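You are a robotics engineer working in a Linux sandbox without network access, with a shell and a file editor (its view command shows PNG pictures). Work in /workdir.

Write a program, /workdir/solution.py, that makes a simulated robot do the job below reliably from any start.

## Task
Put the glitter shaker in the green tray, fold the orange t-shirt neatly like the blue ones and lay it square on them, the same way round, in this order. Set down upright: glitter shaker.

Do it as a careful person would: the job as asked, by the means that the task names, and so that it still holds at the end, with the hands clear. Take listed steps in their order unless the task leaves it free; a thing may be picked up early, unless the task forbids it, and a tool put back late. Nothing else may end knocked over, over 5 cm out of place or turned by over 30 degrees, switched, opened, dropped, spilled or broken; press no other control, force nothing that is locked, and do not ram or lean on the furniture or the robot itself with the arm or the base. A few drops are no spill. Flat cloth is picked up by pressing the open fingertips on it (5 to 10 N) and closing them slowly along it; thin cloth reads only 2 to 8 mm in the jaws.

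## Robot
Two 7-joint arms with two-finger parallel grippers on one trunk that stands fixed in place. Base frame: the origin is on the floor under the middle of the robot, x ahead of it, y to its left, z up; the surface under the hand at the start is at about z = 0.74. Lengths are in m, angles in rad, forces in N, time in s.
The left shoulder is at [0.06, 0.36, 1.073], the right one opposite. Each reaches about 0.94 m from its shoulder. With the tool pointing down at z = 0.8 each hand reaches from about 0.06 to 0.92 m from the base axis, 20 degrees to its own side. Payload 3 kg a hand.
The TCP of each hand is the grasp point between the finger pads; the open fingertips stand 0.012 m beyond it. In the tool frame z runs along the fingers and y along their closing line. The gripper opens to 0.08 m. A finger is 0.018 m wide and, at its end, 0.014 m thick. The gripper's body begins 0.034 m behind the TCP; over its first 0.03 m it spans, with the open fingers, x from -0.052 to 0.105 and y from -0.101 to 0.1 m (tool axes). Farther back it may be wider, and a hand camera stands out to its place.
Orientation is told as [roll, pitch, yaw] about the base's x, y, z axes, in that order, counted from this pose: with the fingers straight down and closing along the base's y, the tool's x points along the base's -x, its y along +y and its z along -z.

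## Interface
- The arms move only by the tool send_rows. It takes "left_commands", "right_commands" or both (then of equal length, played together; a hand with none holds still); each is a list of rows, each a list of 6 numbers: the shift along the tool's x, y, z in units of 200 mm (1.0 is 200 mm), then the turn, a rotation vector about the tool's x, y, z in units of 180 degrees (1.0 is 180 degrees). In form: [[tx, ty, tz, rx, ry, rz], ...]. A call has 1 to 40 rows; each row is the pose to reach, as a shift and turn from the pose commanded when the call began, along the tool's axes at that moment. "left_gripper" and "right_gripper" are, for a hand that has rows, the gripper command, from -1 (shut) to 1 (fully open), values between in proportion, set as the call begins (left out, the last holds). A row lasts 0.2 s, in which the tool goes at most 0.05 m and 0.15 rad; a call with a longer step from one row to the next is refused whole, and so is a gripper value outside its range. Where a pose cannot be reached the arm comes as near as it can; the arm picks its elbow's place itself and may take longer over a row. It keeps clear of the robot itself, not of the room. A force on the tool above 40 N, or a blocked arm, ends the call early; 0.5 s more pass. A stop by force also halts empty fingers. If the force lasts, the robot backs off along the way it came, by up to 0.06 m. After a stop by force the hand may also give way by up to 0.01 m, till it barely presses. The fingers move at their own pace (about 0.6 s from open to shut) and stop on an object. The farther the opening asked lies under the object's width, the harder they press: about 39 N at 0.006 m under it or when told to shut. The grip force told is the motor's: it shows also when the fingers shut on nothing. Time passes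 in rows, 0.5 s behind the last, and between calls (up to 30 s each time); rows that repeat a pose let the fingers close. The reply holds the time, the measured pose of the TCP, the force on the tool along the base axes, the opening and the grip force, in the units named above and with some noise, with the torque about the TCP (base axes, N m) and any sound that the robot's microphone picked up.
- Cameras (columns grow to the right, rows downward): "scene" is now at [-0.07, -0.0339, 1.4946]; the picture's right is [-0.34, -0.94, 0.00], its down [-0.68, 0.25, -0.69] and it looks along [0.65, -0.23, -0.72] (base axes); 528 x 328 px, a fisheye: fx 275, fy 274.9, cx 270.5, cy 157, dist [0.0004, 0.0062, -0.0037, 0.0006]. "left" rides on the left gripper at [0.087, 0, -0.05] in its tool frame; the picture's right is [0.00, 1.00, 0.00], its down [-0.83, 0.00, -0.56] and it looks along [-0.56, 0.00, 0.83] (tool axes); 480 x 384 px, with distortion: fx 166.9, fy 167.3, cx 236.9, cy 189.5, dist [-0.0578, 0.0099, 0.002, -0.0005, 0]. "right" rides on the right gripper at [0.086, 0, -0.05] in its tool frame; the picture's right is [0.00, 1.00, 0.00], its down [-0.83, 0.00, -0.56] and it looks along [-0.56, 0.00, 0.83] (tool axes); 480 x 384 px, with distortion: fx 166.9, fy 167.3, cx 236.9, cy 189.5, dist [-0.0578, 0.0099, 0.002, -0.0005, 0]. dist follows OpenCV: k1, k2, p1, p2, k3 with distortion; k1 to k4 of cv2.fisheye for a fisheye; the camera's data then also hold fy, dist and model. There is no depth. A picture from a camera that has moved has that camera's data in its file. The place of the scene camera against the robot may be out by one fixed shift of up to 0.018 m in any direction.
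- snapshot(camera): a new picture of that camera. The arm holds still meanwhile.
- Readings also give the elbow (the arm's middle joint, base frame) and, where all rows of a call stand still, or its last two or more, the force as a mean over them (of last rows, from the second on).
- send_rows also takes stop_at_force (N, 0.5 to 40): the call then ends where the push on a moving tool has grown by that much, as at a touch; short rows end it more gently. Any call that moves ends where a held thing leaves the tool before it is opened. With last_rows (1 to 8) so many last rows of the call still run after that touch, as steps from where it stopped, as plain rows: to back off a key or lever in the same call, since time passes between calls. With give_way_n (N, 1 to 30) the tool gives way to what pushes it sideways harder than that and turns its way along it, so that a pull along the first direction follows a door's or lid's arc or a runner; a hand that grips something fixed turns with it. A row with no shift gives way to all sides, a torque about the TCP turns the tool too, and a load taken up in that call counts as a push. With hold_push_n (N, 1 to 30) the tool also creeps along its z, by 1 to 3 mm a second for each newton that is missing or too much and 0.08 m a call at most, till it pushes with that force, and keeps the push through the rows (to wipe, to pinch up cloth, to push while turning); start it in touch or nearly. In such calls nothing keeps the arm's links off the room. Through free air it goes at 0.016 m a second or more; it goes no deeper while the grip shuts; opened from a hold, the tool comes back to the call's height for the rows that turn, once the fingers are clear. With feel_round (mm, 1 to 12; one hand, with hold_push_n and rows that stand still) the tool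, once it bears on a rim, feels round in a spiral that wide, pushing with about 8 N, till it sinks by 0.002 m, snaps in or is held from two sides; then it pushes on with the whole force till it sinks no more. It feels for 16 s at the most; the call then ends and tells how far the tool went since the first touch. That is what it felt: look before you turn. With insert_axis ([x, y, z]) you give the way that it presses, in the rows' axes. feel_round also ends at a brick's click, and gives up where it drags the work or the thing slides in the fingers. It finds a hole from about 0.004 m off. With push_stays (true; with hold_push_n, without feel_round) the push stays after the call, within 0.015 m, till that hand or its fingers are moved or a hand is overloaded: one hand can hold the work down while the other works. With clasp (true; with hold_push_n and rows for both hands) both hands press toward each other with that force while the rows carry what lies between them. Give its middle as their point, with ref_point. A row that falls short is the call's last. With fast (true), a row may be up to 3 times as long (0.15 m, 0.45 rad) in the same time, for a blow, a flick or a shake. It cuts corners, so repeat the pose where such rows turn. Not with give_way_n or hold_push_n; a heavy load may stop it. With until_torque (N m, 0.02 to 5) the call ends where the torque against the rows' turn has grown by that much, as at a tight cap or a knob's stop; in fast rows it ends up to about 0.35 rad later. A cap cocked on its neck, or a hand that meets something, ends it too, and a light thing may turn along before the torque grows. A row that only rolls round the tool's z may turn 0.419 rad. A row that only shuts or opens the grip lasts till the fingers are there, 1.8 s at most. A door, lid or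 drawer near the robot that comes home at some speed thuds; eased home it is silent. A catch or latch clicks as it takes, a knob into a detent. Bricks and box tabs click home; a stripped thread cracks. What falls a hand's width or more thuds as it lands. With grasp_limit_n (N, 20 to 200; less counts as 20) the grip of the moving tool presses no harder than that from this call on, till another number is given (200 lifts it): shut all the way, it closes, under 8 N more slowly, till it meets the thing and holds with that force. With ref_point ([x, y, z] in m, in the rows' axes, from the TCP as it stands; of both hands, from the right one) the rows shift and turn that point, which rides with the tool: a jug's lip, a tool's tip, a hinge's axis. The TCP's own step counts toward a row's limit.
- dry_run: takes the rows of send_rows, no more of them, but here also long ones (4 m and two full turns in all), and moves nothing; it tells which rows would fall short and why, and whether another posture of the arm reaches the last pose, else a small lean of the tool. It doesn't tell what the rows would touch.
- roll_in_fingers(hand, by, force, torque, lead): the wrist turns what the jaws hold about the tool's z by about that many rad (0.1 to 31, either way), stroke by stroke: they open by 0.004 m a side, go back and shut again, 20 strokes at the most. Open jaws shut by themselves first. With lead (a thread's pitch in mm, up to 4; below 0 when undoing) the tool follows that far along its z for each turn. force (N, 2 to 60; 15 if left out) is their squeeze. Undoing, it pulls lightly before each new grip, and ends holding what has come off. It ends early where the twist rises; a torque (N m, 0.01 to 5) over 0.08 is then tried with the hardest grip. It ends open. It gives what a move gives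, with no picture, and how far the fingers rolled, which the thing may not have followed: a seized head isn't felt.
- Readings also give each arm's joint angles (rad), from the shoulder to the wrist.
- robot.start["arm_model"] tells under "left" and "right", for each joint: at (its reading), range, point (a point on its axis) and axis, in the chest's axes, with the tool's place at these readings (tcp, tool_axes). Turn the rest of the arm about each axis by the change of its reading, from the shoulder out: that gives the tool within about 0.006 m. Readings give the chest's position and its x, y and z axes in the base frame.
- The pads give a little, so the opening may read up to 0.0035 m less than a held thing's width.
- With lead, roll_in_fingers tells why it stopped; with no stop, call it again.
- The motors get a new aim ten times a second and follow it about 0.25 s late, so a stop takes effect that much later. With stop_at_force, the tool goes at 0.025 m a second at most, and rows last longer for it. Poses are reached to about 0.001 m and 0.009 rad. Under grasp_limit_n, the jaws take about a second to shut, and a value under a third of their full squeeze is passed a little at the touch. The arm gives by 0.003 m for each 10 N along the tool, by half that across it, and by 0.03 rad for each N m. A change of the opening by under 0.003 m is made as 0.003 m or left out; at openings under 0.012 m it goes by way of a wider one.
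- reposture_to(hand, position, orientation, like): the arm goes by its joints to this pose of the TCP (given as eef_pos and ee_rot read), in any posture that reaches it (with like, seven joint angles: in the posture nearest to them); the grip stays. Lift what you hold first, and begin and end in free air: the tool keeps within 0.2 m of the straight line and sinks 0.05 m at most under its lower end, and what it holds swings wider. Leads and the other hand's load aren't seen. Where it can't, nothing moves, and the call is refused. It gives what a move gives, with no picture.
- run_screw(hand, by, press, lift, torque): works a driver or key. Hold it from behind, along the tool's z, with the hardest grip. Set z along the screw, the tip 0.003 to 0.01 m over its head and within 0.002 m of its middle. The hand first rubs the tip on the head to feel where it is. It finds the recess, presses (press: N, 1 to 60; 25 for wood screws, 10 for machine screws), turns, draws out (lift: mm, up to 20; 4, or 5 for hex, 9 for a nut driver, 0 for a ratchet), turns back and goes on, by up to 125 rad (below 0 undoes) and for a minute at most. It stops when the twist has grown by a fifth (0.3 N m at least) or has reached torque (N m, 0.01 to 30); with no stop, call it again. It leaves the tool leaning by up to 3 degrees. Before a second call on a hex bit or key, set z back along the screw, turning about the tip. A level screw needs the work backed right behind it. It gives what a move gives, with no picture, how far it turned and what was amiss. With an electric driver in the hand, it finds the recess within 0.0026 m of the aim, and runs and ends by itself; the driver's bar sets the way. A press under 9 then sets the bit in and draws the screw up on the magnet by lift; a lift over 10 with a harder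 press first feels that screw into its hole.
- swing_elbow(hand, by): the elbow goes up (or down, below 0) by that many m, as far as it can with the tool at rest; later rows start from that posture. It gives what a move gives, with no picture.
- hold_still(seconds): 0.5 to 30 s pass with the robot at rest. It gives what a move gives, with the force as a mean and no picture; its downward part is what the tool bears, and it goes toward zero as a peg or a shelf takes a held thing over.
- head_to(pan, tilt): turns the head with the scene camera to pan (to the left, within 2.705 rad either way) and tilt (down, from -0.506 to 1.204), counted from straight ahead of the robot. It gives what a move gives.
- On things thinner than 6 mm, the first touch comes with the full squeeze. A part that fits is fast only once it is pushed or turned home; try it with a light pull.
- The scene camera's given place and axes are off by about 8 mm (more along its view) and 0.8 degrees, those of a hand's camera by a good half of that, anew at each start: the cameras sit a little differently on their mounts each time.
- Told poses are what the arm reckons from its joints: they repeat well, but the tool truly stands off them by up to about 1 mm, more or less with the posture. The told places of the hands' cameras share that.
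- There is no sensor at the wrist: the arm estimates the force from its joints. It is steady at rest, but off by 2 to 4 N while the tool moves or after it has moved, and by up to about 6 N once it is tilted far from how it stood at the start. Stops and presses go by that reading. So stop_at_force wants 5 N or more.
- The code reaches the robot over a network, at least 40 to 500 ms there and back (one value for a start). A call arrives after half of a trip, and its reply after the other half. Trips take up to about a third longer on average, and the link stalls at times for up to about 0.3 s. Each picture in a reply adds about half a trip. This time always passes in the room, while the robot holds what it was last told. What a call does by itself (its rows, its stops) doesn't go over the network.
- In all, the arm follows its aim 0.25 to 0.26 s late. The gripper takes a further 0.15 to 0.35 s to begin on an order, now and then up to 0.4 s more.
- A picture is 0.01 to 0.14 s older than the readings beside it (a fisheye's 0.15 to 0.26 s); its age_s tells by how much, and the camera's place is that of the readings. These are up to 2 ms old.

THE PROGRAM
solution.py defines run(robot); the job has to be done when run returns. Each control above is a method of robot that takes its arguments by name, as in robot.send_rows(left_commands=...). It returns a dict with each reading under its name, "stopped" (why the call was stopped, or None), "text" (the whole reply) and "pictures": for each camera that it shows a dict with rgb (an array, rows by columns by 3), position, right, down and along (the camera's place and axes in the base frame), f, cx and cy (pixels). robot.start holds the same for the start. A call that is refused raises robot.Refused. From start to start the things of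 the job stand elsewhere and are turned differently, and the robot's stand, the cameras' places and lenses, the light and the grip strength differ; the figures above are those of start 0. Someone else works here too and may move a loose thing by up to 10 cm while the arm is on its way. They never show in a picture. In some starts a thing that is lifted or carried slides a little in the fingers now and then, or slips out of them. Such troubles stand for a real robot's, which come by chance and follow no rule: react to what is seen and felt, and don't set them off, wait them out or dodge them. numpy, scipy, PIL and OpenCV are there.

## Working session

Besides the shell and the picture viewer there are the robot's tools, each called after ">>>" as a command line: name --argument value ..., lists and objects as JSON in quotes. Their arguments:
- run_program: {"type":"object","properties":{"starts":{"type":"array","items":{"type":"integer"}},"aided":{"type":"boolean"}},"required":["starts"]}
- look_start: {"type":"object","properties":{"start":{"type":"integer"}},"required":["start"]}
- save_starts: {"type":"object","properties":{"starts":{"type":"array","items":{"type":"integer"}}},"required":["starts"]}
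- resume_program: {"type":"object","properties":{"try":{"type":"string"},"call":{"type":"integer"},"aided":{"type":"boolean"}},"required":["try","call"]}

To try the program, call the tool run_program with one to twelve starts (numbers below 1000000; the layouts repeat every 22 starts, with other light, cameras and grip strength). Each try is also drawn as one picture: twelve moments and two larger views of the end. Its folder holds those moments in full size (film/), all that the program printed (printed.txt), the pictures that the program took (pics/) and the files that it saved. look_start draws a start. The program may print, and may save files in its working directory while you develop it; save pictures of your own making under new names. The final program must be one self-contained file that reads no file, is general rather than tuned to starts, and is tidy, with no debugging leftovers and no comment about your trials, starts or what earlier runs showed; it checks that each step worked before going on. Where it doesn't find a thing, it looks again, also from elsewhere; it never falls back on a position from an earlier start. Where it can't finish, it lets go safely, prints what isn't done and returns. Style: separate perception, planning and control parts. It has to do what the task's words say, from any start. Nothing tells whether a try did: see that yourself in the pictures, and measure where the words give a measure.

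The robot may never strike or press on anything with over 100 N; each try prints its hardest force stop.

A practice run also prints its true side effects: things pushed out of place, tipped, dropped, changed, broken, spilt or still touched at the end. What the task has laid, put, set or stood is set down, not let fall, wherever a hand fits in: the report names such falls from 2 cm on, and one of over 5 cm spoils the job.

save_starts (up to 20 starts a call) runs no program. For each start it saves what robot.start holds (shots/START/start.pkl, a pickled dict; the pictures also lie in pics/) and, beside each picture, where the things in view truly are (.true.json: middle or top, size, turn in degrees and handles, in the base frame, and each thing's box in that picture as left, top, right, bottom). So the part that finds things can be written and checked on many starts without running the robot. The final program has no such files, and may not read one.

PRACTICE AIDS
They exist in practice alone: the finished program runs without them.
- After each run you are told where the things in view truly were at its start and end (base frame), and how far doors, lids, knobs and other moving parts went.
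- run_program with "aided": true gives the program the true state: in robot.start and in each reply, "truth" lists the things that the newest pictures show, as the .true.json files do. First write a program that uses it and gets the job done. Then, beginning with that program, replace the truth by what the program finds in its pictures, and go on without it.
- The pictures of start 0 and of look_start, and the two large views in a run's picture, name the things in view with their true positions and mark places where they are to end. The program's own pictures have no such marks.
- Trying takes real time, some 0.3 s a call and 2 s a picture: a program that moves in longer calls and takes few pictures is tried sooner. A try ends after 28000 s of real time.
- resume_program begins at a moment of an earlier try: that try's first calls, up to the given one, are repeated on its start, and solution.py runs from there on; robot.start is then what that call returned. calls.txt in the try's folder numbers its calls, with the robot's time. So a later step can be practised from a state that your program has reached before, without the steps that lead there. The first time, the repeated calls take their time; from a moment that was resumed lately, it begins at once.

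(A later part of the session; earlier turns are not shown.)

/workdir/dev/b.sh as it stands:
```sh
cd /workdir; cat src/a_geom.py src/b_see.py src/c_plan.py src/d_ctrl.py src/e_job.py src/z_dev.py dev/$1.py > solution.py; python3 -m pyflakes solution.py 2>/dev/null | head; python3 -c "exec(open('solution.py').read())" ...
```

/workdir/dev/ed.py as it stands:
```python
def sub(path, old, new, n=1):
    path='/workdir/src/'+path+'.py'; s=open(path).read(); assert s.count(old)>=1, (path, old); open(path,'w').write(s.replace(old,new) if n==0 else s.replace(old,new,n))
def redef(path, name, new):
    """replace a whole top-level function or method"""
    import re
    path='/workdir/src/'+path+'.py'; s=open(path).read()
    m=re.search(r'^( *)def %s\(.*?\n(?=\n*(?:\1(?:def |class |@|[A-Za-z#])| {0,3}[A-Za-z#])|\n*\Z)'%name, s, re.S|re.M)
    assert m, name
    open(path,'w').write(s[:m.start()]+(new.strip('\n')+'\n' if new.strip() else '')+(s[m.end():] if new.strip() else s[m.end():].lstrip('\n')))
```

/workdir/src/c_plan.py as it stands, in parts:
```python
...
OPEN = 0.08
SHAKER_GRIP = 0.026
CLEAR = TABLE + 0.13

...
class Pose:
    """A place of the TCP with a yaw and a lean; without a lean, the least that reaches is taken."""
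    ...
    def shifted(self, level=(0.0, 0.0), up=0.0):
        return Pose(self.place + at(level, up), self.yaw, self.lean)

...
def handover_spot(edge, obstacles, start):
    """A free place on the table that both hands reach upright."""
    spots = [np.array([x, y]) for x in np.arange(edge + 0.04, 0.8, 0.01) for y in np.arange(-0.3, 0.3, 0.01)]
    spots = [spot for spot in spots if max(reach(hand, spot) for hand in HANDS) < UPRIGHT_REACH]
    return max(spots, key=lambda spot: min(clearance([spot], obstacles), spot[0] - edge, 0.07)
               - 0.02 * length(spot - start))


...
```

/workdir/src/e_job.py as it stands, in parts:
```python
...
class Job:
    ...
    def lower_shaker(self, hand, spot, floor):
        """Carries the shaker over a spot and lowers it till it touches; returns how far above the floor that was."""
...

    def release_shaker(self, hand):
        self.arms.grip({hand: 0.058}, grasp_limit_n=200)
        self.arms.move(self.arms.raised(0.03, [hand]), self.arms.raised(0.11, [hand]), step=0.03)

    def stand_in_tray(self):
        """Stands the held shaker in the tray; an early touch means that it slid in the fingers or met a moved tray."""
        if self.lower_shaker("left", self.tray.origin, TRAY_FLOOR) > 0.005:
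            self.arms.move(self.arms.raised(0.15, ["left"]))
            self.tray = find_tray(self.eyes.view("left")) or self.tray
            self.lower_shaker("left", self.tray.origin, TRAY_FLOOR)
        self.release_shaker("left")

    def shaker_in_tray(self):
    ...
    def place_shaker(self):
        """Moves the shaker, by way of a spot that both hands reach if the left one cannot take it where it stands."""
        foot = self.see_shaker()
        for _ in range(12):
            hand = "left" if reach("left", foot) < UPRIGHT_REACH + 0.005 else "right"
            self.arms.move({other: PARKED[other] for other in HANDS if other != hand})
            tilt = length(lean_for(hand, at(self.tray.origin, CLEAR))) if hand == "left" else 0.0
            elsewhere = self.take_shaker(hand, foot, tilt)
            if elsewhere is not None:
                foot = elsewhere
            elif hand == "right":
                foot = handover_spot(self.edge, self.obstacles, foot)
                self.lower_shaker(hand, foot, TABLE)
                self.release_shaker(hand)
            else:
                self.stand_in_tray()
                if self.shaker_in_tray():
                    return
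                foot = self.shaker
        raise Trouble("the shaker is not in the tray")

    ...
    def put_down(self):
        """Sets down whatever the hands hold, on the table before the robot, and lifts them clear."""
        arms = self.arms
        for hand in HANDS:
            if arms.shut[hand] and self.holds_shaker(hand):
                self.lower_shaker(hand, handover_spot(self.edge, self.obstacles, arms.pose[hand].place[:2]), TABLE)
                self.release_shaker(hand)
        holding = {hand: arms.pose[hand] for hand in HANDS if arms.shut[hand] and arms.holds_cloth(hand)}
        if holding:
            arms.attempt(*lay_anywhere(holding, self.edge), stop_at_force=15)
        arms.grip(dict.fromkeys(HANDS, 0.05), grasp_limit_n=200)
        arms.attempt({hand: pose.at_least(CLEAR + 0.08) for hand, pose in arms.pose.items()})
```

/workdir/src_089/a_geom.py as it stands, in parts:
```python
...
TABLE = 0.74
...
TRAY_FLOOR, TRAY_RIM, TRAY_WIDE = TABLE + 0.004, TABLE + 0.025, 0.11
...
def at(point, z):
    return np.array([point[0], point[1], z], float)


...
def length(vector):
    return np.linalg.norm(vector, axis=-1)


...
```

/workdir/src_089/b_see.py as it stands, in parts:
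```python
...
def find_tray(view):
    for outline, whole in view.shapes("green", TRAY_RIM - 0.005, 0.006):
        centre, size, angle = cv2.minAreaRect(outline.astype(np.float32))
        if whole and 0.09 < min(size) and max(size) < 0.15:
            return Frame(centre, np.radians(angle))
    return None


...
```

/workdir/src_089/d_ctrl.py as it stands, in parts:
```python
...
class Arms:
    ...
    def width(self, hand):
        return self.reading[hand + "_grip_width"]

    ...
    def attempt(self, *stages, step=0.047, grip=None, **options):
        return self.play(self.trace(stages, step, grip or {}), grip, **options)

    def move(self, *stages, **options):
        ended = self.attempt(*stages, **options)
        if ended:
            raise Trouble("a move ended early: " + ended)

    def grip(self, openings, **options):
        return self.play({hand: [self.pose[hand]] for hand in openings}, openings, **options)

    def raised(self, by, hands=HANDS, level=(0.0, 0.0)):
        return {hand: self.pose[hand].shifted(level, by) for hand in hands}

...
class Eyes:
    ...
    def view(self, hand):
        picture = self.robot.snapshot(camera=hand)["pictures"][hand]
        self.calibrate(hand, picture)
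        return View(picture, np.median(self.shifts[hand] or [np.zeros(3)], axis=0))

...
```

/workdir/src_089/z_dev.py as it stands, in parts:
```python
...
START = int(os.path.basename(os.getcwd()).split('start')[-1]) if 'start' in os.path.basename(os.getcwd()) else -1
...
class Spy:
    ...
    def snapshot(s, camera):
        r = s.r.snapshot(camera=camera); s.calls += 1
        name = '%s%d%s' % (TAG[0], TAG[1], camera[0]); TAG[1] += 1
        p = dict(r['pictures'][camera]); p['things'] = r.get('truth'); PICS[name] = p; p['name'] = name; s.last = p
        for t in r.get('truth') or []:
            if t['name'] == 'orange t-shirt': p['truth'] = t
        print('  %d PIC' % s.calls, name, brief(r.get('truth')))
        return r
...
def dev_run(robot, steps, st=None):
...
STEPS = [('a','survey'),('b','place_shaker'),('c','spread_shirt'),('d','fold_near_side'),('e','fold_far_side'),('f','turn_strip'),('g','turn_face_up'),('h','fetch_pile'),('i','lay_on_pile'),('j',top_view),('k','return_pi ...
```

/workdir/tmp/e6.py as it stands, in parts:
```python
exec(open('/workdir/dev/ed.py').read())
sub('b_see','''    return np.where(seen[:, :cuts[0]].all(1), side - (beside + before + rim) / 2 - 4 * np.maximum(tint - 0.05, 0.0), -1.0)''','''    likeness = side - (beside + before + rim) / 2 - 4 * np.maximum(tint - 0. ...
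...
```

>>> run_program --starts '[3,19,12,13,14,237,4,6,7,8,9,10]' --aided true

```text
start 3: the program ran to its end; ended at 218 s after 239 calls; force stops 0; side effects: none; picture: runs/098_start3/film.png
truly, at the start (base frame, m): glitter shaker middle [0.651, -0.239, 0.766], turned -115.0 degrees; green tray top [0.706, 0.353, 0.744], turned -100.0 degrees; orange t-shirt middle [0.744, 0.058, 0.75], its own corners (two of the hem, then the upper outer ends) [[0.685, 0.155, 0.767], [0.662, 0.115, 0.742], [0.752, 0.243, 0.758], [0.703, -0.211, 0.741]], the middle of its top edge [0.71, -0.021, 0.772], 42% lying open; small tray middle [0.706, 0.353, 0.752], turned -100.0 degrees; folded blue t-shirt middle [0.81, -0.46, 0.771], turned -93.0 degrees
truly, at the end (base frame, m): glitter shaker middle [0.651, -0.236, 0.766], turned -133.0 degrees; green tray top [0.706, 0.353, 0.744], turned -100.0 degrees; orange t-shirt middle [0.744, 0.058, 0.75], its own corners (two of the hem, then the upper outer ends) [[0.685, 0.155, 0.767], [0.662, 0.115, 0.742], [0.752, 0.243, 0.758], [0.703, -0.211, 0.741]], the middle of its top edge [0.71, -0.021, 0.772], 42% lying open; folded blue t-shirt middle [0.81, -0.46, 0.771], turned -93.0 degrees; folded blue t-shirt middle [0.819, -0.471, 0.75], turned -95.0 degrees; small tray middle [0.706, 0.353, 0.752], turned -100.0 degrees
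33.5:34.7 34.0:34.7 34.5:36.7 STUCK [0 free off2 t0] 35.0:37.1 33.5:34.7 34.0:35.5 34.5:34.7 35.0:37.1 33.5:35.1 34.0:37.1 34.5:37.1 35.0:36.7 33.5:35.5 34.0:35.1 34.5:35.5 35.0:37.1 33.5:34.7 34.0:35.5 34.5:35.1 35.0:36.7 33.5:34.7 STUCK [0 free off4 t0] 34.0:35.5 34.5:37.1 35.0:37.1
DONE

start 19: the program ran to its end; ended at 217 s after 239 calls; force stops 0; side effects: none; picture: runs/098_start19/film.png
truly, at the start (base frame, m): glitter shaker middle [0.66, -0.283, 0.766], turned 158.0 degrees; green tray top [0.773, 0.348, 0.744], turned -77.0 degrees; orange t-shirt middle [0.781, 0.059, 0.75], its own corners (two of the hem, then the upper outer ends) [[0.717, 0.152, 0.767], [0.696, 0.111, 0.742], [0.779, 0.243, 0.758], [0.755, -0.212, 0.741]], the middle of its top edge [0.752, -0.022, 0.772], 42% lying open; small tray middle [0.773, 0.348, 0.752], turned -77.0 degrees; folded blue t-shirt middle [0.737, -0.477, 0.771], turned -113.0 degrees; folded blue t-shirt middle [0.743, -0.485, 0.75], turned -115.0 degrees
truly, at the end (base frame, m): glitter shaker middle [0.663, -0.285, 0.766], turned 169.0 degrees; green tray top [0.773, 0.348, 0.744], turned -77.0 degrees; orange t-shirt middle [0.781, 0.059, 0.75], its own corners (two of the hem, then the upper outer ends) [[0.717, 0.152, 0.767], [0.696, 0.111, 0.742], [0.779, 0.243, 0.758], [0.755, -0.212, 0.741]], the middle of its top edge [0.752, -0.022, 0.772], 42% lying open; folded blue t-shirt middle [0.737, -0.477, 0.771], turned -113.0 degrees; folded blue t-shirt middle [0.743, -0.485, 0.75], turned -115.0 degrees; small tray middle [0.773, 0.348, 0.752], turned -77.0 degrees
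33.5:35.4 34.0:35.1 34.5:35.1 35.0:35.4 33.5:35.4 34.0:35.4 34.5:35.1 35.0:35.1 33.5:35.1 34.0:35.4 34.5:35.1 35.0:35.6 STUCK [0 free off3 t0] 33.5:34.8 34.0:35.4 34.5:34.8 35.0:34.8 STUCK [0 free off2 t0] 33.5:35.1 34.0:35.4 34.5:35.6 35.0:35.1 33.5:35.4 34.0:35.1 34.5:35.4 35.0:35.4
DONE

start 12: the program ran to its end; ended at 305 s after 239 calls; force stops 0; side effects: none; picture: runs/098_start12/film.png
truly, at the start (base frame, m): glitter shaker middle [0.647, -0.236, 0.766], turned -32.0 degrees; green tray top [0.719, 0.327, 0.744], turned -82.0 degrees; orange t-shirt middle [0.766, 0.045, 0.75], its own corners (two of the hem, then the upper outer ends) [[0.702, 0.139, 0.767], [0.681, 0.098, 0.742], [0.765, 0.229, 0.758], [0.737, -0.226, 0.741]], the middle of its top edge [0.736, -0.036, 0.772], 42% lying open; small tray middle [0.719, 0.327, 0.752], turned -82.0 degrees; folded blue t-shirt middle [0.769, -0.462, 0.771], turned -97.0 degrees; folded blue t-shirt middle [0.778, -0.477, 0.75], turned -99.0 degrees
truly, at the end (base frame, m): glitter shaker middle [0.651, -0.235, 0.766], turned -28.0 degrees; green tray top [0.719, 0.327, 0.744], turned -82.0 degrees; orange t-shirt middle [0.766, 0.045, 0.75], its own corners (two of the hem, then the upper outer ends) [[0.702, 0.139, 0.767], [0.681, 0.098, 0.742], [0.765, 0.229, 0.758], [0.737, -0.226, 0.741]], the middle of its top edge [0.736, -0.036, 0.772], 42% lying open; folded blue t-shirt middle [0.769, -0.462, 0.771], turned -97.0 degrees; folded blue t-shirt middle [0.778, -0.477, 0.75], turned -99.0 degrees; small tray middle [0.719, 0.327, 0.752], turned -82.0 degrees
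33.5:35.4 34.0:35.2 34.5:35.4 35.0:35.4 33.5:35.0 34.0:35.2 34.5:35.2 35.0:35.2 33.5:35.4 34.0:35.2 34.5:35.2 35.0:35.4 33.5:35.0 34.0:35.4 34.5:35.4 STUCK [0 free off3 t0] 35.0:35.4 STUCK [0 free off4 t0] 33.5:35.0 34.0:35.2 34.5:35.4 35.0:35.0 33.5:35.2 34.0:35.0 34.5:35.0 35.0:35.2
DONE

start 13: the program ran to its end; ended at 221 s after 229 calls; force stops 0; side effects: none; picture: runs/098_start13/film.png
truly, at the start (base frame, m): glitter shaker middle [0.63, -0.32, 0.766], turned 38.0 degrees; green tray top [0.758, 0.342, 0.744], turned -78.0 degrees; orange t-shirt middle [0.726, 0.051, 0.75], its own corners (two of the hem, then the upper outer ends) [[0.66, 0.143, 0.767], [0.64, 0.102, 0.742], [0.72, 0.236, 0.758], [0.704, -0.221, 0.741]], the middle of its top edge [0.698, -0.03, 0.772], 42% lying open; small tray middle [0.758, 0.342, 0.752], turned -78.0 degrees; folded blue t-shirt middle [0.748, -0.5, 0.771], turned -102.0 degrees; folded blue t-shirt middle [0.756, -0.514, 0.75], turned -105.0 degrees
truly, at the end (base frame, m): glitter shaker middle [0.631, -0.318, 0.766], turned 41.0 degrees; green tray top [0.758, 0.342, 0.744], turned -78.0 degrees; orange t-shirt middle [0.726, 0.051, 0.75], its own corners (two of the hem, then the upper outer ends) [[0.66, 0.143, 0.767], [0.64, 0.102, 0.742], [0.72, 0.236, 0.758], [0.704, -0.221, 0.741]], the middle of its top edge [0.698, -0.03, 0.772], 42% lying open; folded blue t-shirt middle [0.748, -0.5, 0.771], turned -102.0 degrees; folded blue t-shirt middle [0.756, -0.514, 0.75], turned -105.0 degrees; small tray middle [0.758, 0.342, 0.752], turned -78.0 degrees
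33.5:35.5 34.0:35.2 34.5:35.5 35.0:36.3 33.5:35.2 34.0:35.5 34.5:35.2 35.0:35.2 33.5:35.2 34.0:35.5 34.5:35.5 35.0:35.2 33.5:35.2 34.0:35.2 34.5:35.2 35.0:35.2 33.5:35.2 34.0:35.2 34.5:35.2 35.0:35.5 33.5:35.5 34.0:35.2 34.5:35.5 35.0:35.5
DONE

start 14: the program ran to its end; ended at 216 s after 239 calls; force stops 0; side effects: none; picture: runs/098_start14/film.png
truly, at the start (base frame, m): glitter shaker middle [0.788, -0.342, 0.766], turned 146.0 degrees; green tray top [0.68, 0.333, 0.744], turned -52.0 degrees; orange t-shirt middle [0.808, 0.06, 0.75], its own corners (two of the hem, then the upper outer ends) [[0.74, 0.151, 0.767], [0.721, 0.109, 0.742], [0.797, 0.245, 0.758], [0.795, -0.212, 0.741]], the middle of its top edge [0.783, -0.021, 0.772], 42% lying open; small tray middle [0.68, 0.333, 0.752], turned -52.0 degrees; folded blue t-shirt middle [0.78, -0.501, 0.771], turned -89.0 degrees
truly, at the end (base frame, m): glitter shaker middle [0.794, -0.329, 0.766], turned 144.0 degrees; green tray top [0.68, 0.333, 0.744], turned -52.0 degrees; orange t-shirt middle [0.808, 0.06, 0.75], its own corners (two of the hem, then the upper outer ends) [[0.74, 0.151, 0.767], [0.721, 0.109, 0.742], [0.797, 0.245, 0.758], [0.795, -0.212, 0.741]], the middle of its top edge [0.783, -0.021, 0.772], 42% lying open; folded blue t-shirt middle [0.78, -0.501, 0.771], turned -89.0 degrees; folded blue t-shirt middle [0.79, -0.509, 0.75], turned -92.0 degrees; small tray middle [0.68, 0.333, 0.752], turned -52.0 degrees; glue bottle middle [1.06, -0.65, 0.827], turned -75.0 degrees
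33.5:35.4 dz-4 34.0:35.3 34.5:34.9 35.0:35.2 33.5:35.4 34.0:34.9 34.5:35.3 35.0:35.4 33.5:35.2 34.0:35.4 34.5:35.4 35.0:35.3 33.5:35.4 34.0:35.4 34.5:35.5 35.0:36.6 33.5:35.4 34.0:35.4 STUCK [0 still off5 t0] [1 free off4 t0] 34.5:35.3 35.0:35.2 33.5:35.4 34.0:35.0 34.5:36.8 35.0:37.2
DONE

start 237: the program ran to its end; ended at 236 s after 244 calls; force stops 0; side effects: none; picture: runs/098_start237/film.png
truly, at the start (base frame, m): glitter shaker middle [0.695, -0.235, 0.766], turned 15.0 degrees; green tray top [0.652, 0.351, 0.744], turned -92.0 degrees; orange t-shirt middle [0.754, 0.089, 0.75], its own corners (two of the hem, then the upper outer ends) [[0.694, 0.186, 0.767], [0.672, 0.146, 0.742], [0.761, 0.274, 0.758], [0.714, -0.18, 0.741]], the middle of its top edge [0.72, 0.01, 0.772], 42% lying open; small tray middle [0.652, 0.351, 0.752], turned -92.0 degrees; folded blue t-shirt middle [0.757, -0.425, 0.771], turned -104.0 degrees; folded blue t-shirt middle [0.764, -0.438, 0.75], turned -106.0 degrees
truly, at the end (base frame, m): glitter shaker middle [0.622, -0.24, 0.766], turned -34.0 degrees; green tray top [0.652, 0.351, 0.744], turned -92.0 degrees; orange t-shirt middle [0.754, 0.089, 0.75], its own corners (two of the hem, then the upper outer ends) [[0.694, 0.186, 0.767], [0.672, 0.146, 0.742], [0.761, 0.274, 0.758], [0.714, -0.18, 0.741]], the middle of its top edge [0.72, 0.01, 0.772], 42% lying open; folded blue t-shirt middle [0.757, -0.425, 0.771], turned -104.0 degrees; folded blue t-shirt middle [0.764, -0.438, 0.75], turned -106.0 degrees; small tray middle [0.652, 0.351, 0.752], turned -92.0 degrees
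33.5:35.1 34.0:35.4 34.5:35.4 35.0:35.4 33.5:35.1 34.0:35.4 34.5:35.4 35.0:35.4 33.5:35.4 34.0:35.4 34.5:35.1 35.0:34.8 33.5:35.4 34.0:34.8 34.5:35.4 35.0:35.1 33.5:35.1 34.0:35.4 34.5:35.1 STUCK [0 free off5 t0] 35.0:35.4 33.5:35.1 34.0:35.4 34.5:35.1 35.0:35.1 STUCK [0 still off5 t0] [1 free off2 t0]
DONE

start 4: the program ran to its end; ended at 226 s after 229 calls; force stops 0; side effects: none; picture: runs/098_start4/film.png
truly, at the start (base frame, m): glitter shaker middle [0.614, -0.151, 0.766], turned -164.0 degrees; green tray top [0.773, 0.347, 0.744], turned -77.0 degrees; orange t-shirt middle [0.79, 0.103, 0.75], its own corners (two of the hem, then the upper outer ends) [[0.739, 0.204, 0.767], [0.713, 0.166, 0.742], [0.813, 0.286, 0.758], [0.728, -0.162, 0.741]], the middle of its top edge [0.75, 0.027, 0.772], 42% lying open; folded blue t-shirt middle [0.77, -0.452, 0.771], turned -61.0 degrees; small tray middle [0.773, 0.347, 0.752], turned -77.0 degrees; folded blue t-shirt middle [0.782, -0.453, 0.75], turned -64.0 degrees
truly, at the end (base frame, m): glitter shaker middle [0.617, -0.137, 0.766], turned -161.0 degrees; green tray top [0.773, 0.347, 0.744], turned -77.0 degrees; orange t-shirt middle [0.79, 0.103, 0.75], its own corners (two of the hem, then the upper outer ends) [[0.739, 0.204, 0.767], [0.713, 0.166, 0.742], [0.813, 0.286, 0.758], [0.728, -0.162, 0.741]], the middle of its top edge [0.75, 0.027, 0.772], 42% lying open; small tray middle [0.773, 0.347, 0.752], turned -77.0 degrees; folded blue t-shirt middle [0.77, -0.452, 0.771], turned -61.0 degrees; folded blue t-shirt middle [0.782, -0.453, 0.75], turned -64.0 degrees
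33.5:35.4 34.0:34.9 34.5:35.4 35.0:35.2 33.5:35.4 34.0:34.9 34.5:35.2 35.0:37.0 33.5:35.4 34.0:35.2 34.5:35.4 35.0:36.4 33.5:35.1 34.0:35.2 34.5:35.4 35.0:37.2 33.5:35.4 34.0:35.1 34.5:34.9 35.0:34.9 33.5:35.4 34.0:34.9 34.5:35.4 35.0:35.4
DONE

start 6: the program ran to its end; ended at 271 s after 249 calls; force stops 0; side effects: none; picture: runs/098_start6/film.png
truly, at the start (base frame, m): glitter shaker middle [0.662, -0.22, 0.766], turned 36.0 degrees; green tray top [0.736, 0.392, 0.744], turned -91.0 degrees; orange t-shirt middle [0.785, 0.103, 0.75], its own corners (two of the hem, then the upper outer ends) [[0.719, 0.195, 0.767], [0.7, 0.154, 0.742], [0.779, 0.288, 0.758], [0.765, -0.169, 0.741]], the middle of its top edge [0.758, 0.022, 0.772], 42% lying open; small tray middle [0.736, 0.392, 0.752], turned -91.0 degrees
truly, at the end (base frame, m): glitter shaker middle [0.668, -0.212, 0.766], turned 90.0 degrees; green tray top [0.736, 0.392, 0.744], turned -91.0 degrees; orange t-shirt middle [0.785, 0.103, 0.75], its own corners (two of the hem, then the upper outer ends) [[0.719, 0.195, 0.767], [0.7, 0.154, 0.742], [0.779, 0.288, 0.758], [0.765, -0.169, 0.741]], the middle of its top edge [0.758, 0.022, 0.772], 42% lying open; folded blue t-shirt middle [0.722, -0.433, 0.771], turned -106.0 degrees; folded blue t-shirt middle [0.729, -0.445, 0.75], turned -108.0 degrees; small tray middle [0.736, 0.392, 0.752], turned -91.0 degrees
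33.5:35.0 34.0:35.2 34.5:35.2 35.0:37.2 33.5:35.4 34.0:35.2 STUCK [0 free off3 t0] 34.5:35.0 STUCK [0 free off3 t0] 35.0:35.4 33.5:35.2 34.0:35.0 34.5:35.2 35.0:37.0 33.5:35.4 34.0:35.0 34.5:35.0 35.0:36.7 33.5:35.0 34.0:35.0 STUCK [0 free off4 t0] 34.5:35.0 35.0:36.7 33.5:35.2 34.0:35.2 34.5:35.0 STUCK [0 free off3 t0] 35.0:37.0
DONE

start 7: the program ran to its end; ended at 366 s after 249 calls; force stops 0; side effects: none; picture: runs/098_start7/film.png
truly, at the start (base frame, m): glitter shaker middle [0.628, -0.2, 0.766], turned -127.0 degrees; green tray top [0.749, 0.37, 0.744], turned -69.0 degrees; orange t-shirt middle [0.815, 0.041, 0.75], its own corners (two of the hem, then the upper outer ends) [[0.745, 0.131, 0.767], [0.727, 0.089, 0.742], [0.802, 0.226, 0.758], [0.804, -0.231, 0.741]], the middle of its top edge [0.79, -0.041, 0.772], 42% lying open; small tray middle [0.749, 0.37, 0.752], turned -69.0 degrees; folded blue t-shirt middle [0.714, -0.446, 0.771], turned -91.0 degrees; folded blue t-shirt middle [0.724, -0.455, 0.75], turned -94.0 degrees
truly, at the end (base frame, m): glitter shaker middle [0.632, -0.197, 0.766], turned -119.0 degrees; green tray top [0.749, 0.37, 0.744], turned -69.0 degrees; orange t-shirt middle [0.815, 0.041, 0.75], its own corners (two of the hem, then the upper outer ends) [[0.745, 0.131, 0.767], [0.727, 0.089, 0.742], [0.802, 0.226, 0.758], [0.804, -0.231, 0.741]], the middle of its top edge [0.79, -0.041, 0.772], 42% lying open; folded blue t-shirt middle [0.714, -0.446, 0.771], turned -91.0 degrees; folded blue t-shirt middle [0.724, -0.455, 0.75], turned -94.0 degrees; small tray middle [0.749, 0.37, 0.752], turned -69.0 degrees
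33.5:35.4 34.0:35.1 34.5:35.1 STUCK [0 still off5 t2] [1 free off4 t0] 35.0:35.1 STUCK [0 free off5 t0] 33.5:35.4 34.0:35.4 34.5:35.1 35.0:36.7 33.5:35.4 34.0:35.1 34.5:35.4 35.0:36.9 33.5:35.4 34.0:35.4 34.5:35.4 35.0:36.7 33.5:35.4 34.0:35.4 STUCK [0 free off3 t0] 34.5:35.1 35.0:37.2 33.5:35.4 34.0:34.8 34.5:35.4 35.0:36.9
DONE

start 8: the program ran to its end; ended at 211 s after 229 calls; force stops 0; side effects: none; picture: runs/098_start8/film.png
truly, at the start (base frame, m): glitter shaker middle [0.596, -0.227, 0.766], turned -88.0 degrees; green tray top [0.737, 0.363, 0.744], turned -104.0 degrees; orange t-shirt middle [0.788, 0.057, 0.75], its own corners (two of the hem, then the upper outer ends) [[0.714, 0.143, 0.767], [0.698, 0.1, 0.742], [0.766, 0.24, 0.758], [0.79, -0.216, 0.741]], the middle of its top edge [0.767, -0.026, 0.772], 42% lying open; small tray middle [0.737, 0.363, 0.752], turned -104.0 degrees; folded blue t-shirt middle [0.677, -0.481, 0.771], turned -78.0 degrees; folded blue t-shirt middle [0.691, -0.48, 0.75], turned -81.0 degrees
truly, at the end (base frame, m): glitter shaker middle [0.602, -0.208, 0.766], turned -86.0 degrees; green tray top [0.737, 0.363, 0.744], turned -104.0 degrees; orange t-shirt middle [0.788, 0.057, 0.75], its own corners (two of the hem, then the upper outer ends) [[0.714, 0.143, 0.767], [0.698, 0.1, 0.742], [0.766, 0.24, 0.758], [0.79, -0.216, 0.741]], the middle of its top edge [0.767, -0.026, 0.772], 42% lying open; folded blue t-shirt middle [0.677, -0.481, 0.771], turned -78.0 degrees; folded blue t-shirt middle [0.691, -0.48, 0.75], turned -81.0 degrees; small tray middle [0.737, 0.363, 0.752], turned -104.0 degrees
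33.5:35.2 34.0:35.0 34.5:35.2 35.0:36.5 33.5:35.0 34.0:35.0 34.5:35.2 35.0:37.2 33.5:35.0 34.0:35.4 34.5:35.0 35.0:35.2 33.5:35.2 34.0:35.4 34.5:35.2 35.0:35.0 33.5:35.4 34.0:35.0 34.5:35.4 35.0:36.7 33.5:35.2 34.0:35.0 34.5:35.2 35.0:37.0
DONE

start 9: the program ran to its end; ended at 251 s after 254 calls; force stops 0; side effects: none; picture: runs/098_start9/film.png
truly, at the start (base frame, m): glitter shaker middle [0.795, -0.336, 0.766], turned 140.0 degrees; green tray top [0.691, 0.269, 0.744], turned -60.0 degrees; orange t-shirt middle [0.772, -0.007, 0.75], its own corners (two of the hem, then the upper outer ends) [[0.705, 0.084, 0.767], [0.686, 0.043, 0.742], [0.764, 0.178, 0.758], [0.754, -0.279, 0.741]], the middle of its top edge [0.745, -0.088, 0.772], 42% lying open; small tray middle [0.691, 0.269, 0.752], turned -60.0 degrees; folded blue t-shirt middle [0.768, -0.55, 0.771], turned -63.0 degrees
truly, at the end (base frame, m): glitter shaker middle [0.802, -0.357, 0.766], turned 172.0 degrees; green tray top [0.691, 0.269, 0.744], turned -60.0 degrees; orange t-shirt middle [0.772, -0.007, 0.75], its own corners (two of the hem, then the upper outer ends) [[0.705, 0.084, 0.767], [0.686, 0.043, 0.742], [0.764, 0.178, 0.758], [0.754, -0.279, 0.741]], the middle of its top edge [0.745, -0.088, 0.772], 42% lying open; folded blue t-shirt middle [0.768, -0.55, 0.771], turned -63.0 degrees; folded blue t-shirt middle [0.781, -0.552, 0.75], turned -65.0 degrees; small tray middle [0.691, 0.269, 0.752], turned -60.0 degrees; glue bottle middle [1.06, -0.7, 0.827], turned -75.0 degrees
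33.5:35.1 34.0:35.4 34.5:35.4 35.0:35.1 STUCK [0 still off4 t3] [1 free off4 t0] 33.5:35.4 34.0:35.4 34.5:35.4 35.0:35.4 33.5:35.1 34.0:35.1 34.5:35.4 35.0:35.4 33.5:34.8 34.0:35.1 STUCK [0 still off5 t2] [1 free off2 t0] 34.5:35.4 35.0:35.1 STUCK [0 free off4 t0] 33.5:35.1 34.0:35.1 34.5:35.1 35.0:37.0 33.5:34.8 34.0:35.1 34.5:35.1 35.0:35.1
DONE

start 10: the program ran to its end; ended at 221 s after 229 calls; force stops 0; side effects: none; picture: runs/098_start10/film.png
truly, at the start (base frame, m): glitter shaker middle [0.734, -0.351, 0.766], turned 2.0 degrees; green tray top [0.616, 0.283, 0.744], turned -90.0 degrees; orange t-shirt middle [0.725, -0.001, 0.75], its own corners (two of the hem, then the upper outer ends) [[0.665, 0.096, 0.767], [0.643, 0.056, 0.742], [0.732, 0.184, 0.758], [0.685, -0.27, 0.741]], the middle of its top edge [0.691, -0.08, 0.772], 42% lying open; small tray middle [0.616, 0.283, 0.752], turned -90.0 degrees
truly, at the end (base frame, m): glitter shaker middle [0.737, -0.345, 0.766], turned 2.0 degrees; green tray top [0.616, 0.283, 0.744], turned -90.0 degrees; orange t-shirt middle [0.725, -0.001, 0.75], its own corners (two of the hem, then the upper outer ends) [[0.665, 0.096, 0.767], [0.643, 0.056, 0.742], [0.732, 0.184, 0.758], [0.685, -0.27, 0.741]], the middle of its top edge [0.691, -0.08, 0.772], 42% lying open; folded blue t-shirt middle [0.804, -0.514, 0.771], turned -88.0 degrees; folded blue t-shirt middle [0.813, -0.52, 0.75], turned -90.0 degrees; small tray middle [0.616, 0.283, 0.752], turned -90.0 degrees; glue bottle middle [1.01, -0.7, 0.827], turned -75.0 degrees
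33.5:35.0 34.0:35.4 34.5:35.3 35.0:35.4 33.5:35.0 34.0:34.9 34.5:35.4 35.0:37.0 33.5:35.0 34.0:35.1 34.5:35.0 35.0:35.4 33.5:34.9 34.0:35.0 34.5:35.4 35.0:35.3 33.5:35.0 34.0:34.9 34.5:35.3 35.0:37.2 33.5:35.3 34.0:34.9 34.5:35.3 35.0:35.0
DONE
```

```bash
cd /workdir; cat > /tmp/p.py <<'EOF'
exec(open('/workdir/dev/ed.py').read())
sub('e_job', '''    def release_shaker(self, hand):
        self.arms.grip({hand: 0.058}, grasp_limit_n=200)
        self.arms.move(self.arms.raised(0.03, [hand]), self.arms.raised(0.11, [hand]), step=0.03)

    def stand_in_tray(self):
        """Stands the held shaker in the tray; an early touch means that it slid in the fingers or met a moved tray."""
        if self.lower_shaker("left", self.tray.origin, TRAY_FLOOR) > 0.005:
            self.arms.move(self.arms.raised(0.15, ["left"]))
            self.tray = find_tray(self.eyes.view("left")) or self.tray
            self.lower_shaker("left", self.tray.origin, TRAY_FLOOR)
        self.release_shaker("left")
''', '''    def unhook_lid(self, hand):
        """Twists the loose fingers free of the lid's rim, for as long as that keeps them from sinking."""
        arms = self.arms
        held = arms.pose[hand]
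        low = held.shifted(up=-0.007)
        arms.grip({hand: 0.045}, grasp_limit_n=200)
        for _ in range(5):
            if not arms.attempt({hand: low}, step=0.004, stop_at_force=5):
                return
            arms.attempt(*[{hand: Pose(low.place, low.yaw + turn, low.lean)} for turn in (0.6, -0.6, 0.0)], {hand: held})

    def release_shaker(self, hand, slid):
        """Lets go of the standing shaker; one that slid down in the fingers may hang on a pad by its lid."""
        if slid > SHAKER_PLAY:
            self.unhook_lid(hand)
        self.arms.grip({hand: 0.058}, grasp_limit_n=200)
        self.arms.move(self.arms.raised(0.03, [hand]), self.arms.raised(0.11, [hand]), step=0.03)

    def stand_in_tray(self):
        """Stands the held shaker in the tray; an early touch means that it slid in the fingers or met a moved tray."""
        early = self.lower_shaker("left", self.tray.origin, TRAY_FLOOR)
        if early > SHAKER_PLAY:
            self.arms.move(self.arms.raised(0.15, ["left"]))
            self.tray = find_tray(self.eyes.view("left")) or self.tray
            early = self.lower_shaker("left", self.tray.origin, TRAY_FLOOR)
        self.release_shaker("left", early)
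''')
sub('e_job', '''                self.lower_shaker(hand, foot, TABLE)
                self.release_shaker(hand)
''', '''                self.release_shaker(hand, self.lower_shaker(hand, foot, TABLE))
''')
sub('e_job', '''                self.lower_shaker(hand, handover_spot(self.edge, self.obstacles, arms.pose[hand].place[:2]), TABLE)
                self.release_shaker(hand)
''', '''                spot = handover_spot(self.edge, self.obstacles, arms.pose[hand].place[:2])
                self.release_shaker(hand, self.lower_shaker(hand, spot, TABLE))
''')
sub('c_plan', 'SHAKER_GRIP = 0.026\n', 'SHAKER_GRIP, SHAKER_PLAY = 0.026, 0.005\n')
EOF
python3 /tmp/p.py
cat > dev/t33.py <<'EOF'
def trial(job):
    arms, robot = job.arms, job.arms.robot
    def where(h='right'):
        r = robot.r.snapshot(camera=h); t = [t for t in r['truth'] if 'glitter' in t['name']][0]
        return np.array(t['centre']), t['tilt']
    h = 'right'; rng = np.random.default_rng(START + 5); out = []
    for _ in range(3):
        c, _ = where(); arms.move({h: Pose(at(c, 0.86), 0.0)}, {h: Pose(at(c, 0.81), 0.0)}); arms.move({h: Pose(at(c, 0.86), 0.0)})
    try:
      c, tilt = where()
      for k in range(30):
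        z = [0.034, 0.0345][k % 2]; yaw = rng.uniform(-0.3, 0.3)
        p = Pose(at(c + rng.normal(0, 0.0012, 3), TABLE + z), yaw, (0, 0))
        arms.move({h: p.shifted(up=0.035)}, {h: p}, step=0.02, grip={h: 0.06})
        arms.grip({h: 0.0}, grasp_limit_n=25); w = arms.width(h)
        dz = job.lower_shaker(h, c[:2], TABLE); n = robot.calls
        job.release_shaker(h, dz); n = (robot.calls - n - 4) / 2
        c1, tilt = where(); moved = length(c1 - c)
        out.append('%d%s%s' % (dz * 1000, ' TW%g' % n if n else '', ' MOVED%d t%d' % (moved * 1000, tilt) if moved > 0.007 or tilt > 1 else ''))
        c = c1
        if moved > 0.03 or tilt > 10: break
    finally:
        print(', '.join(out), file=_out)
def run(robot):
    dev_run(robot, [STEPS[0], ('t', trial)])
EOF
bash dev/b.sh t33; awk 'length>120' src/[a-f]_*.py
```

```text
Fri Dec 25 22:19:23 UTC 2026
            arms.attempt(*[{hand: Pose(low.place, low.yaw + turn, low.lean)} for turn in (0.6, -0.6, 0.0)], {hand: held})
```

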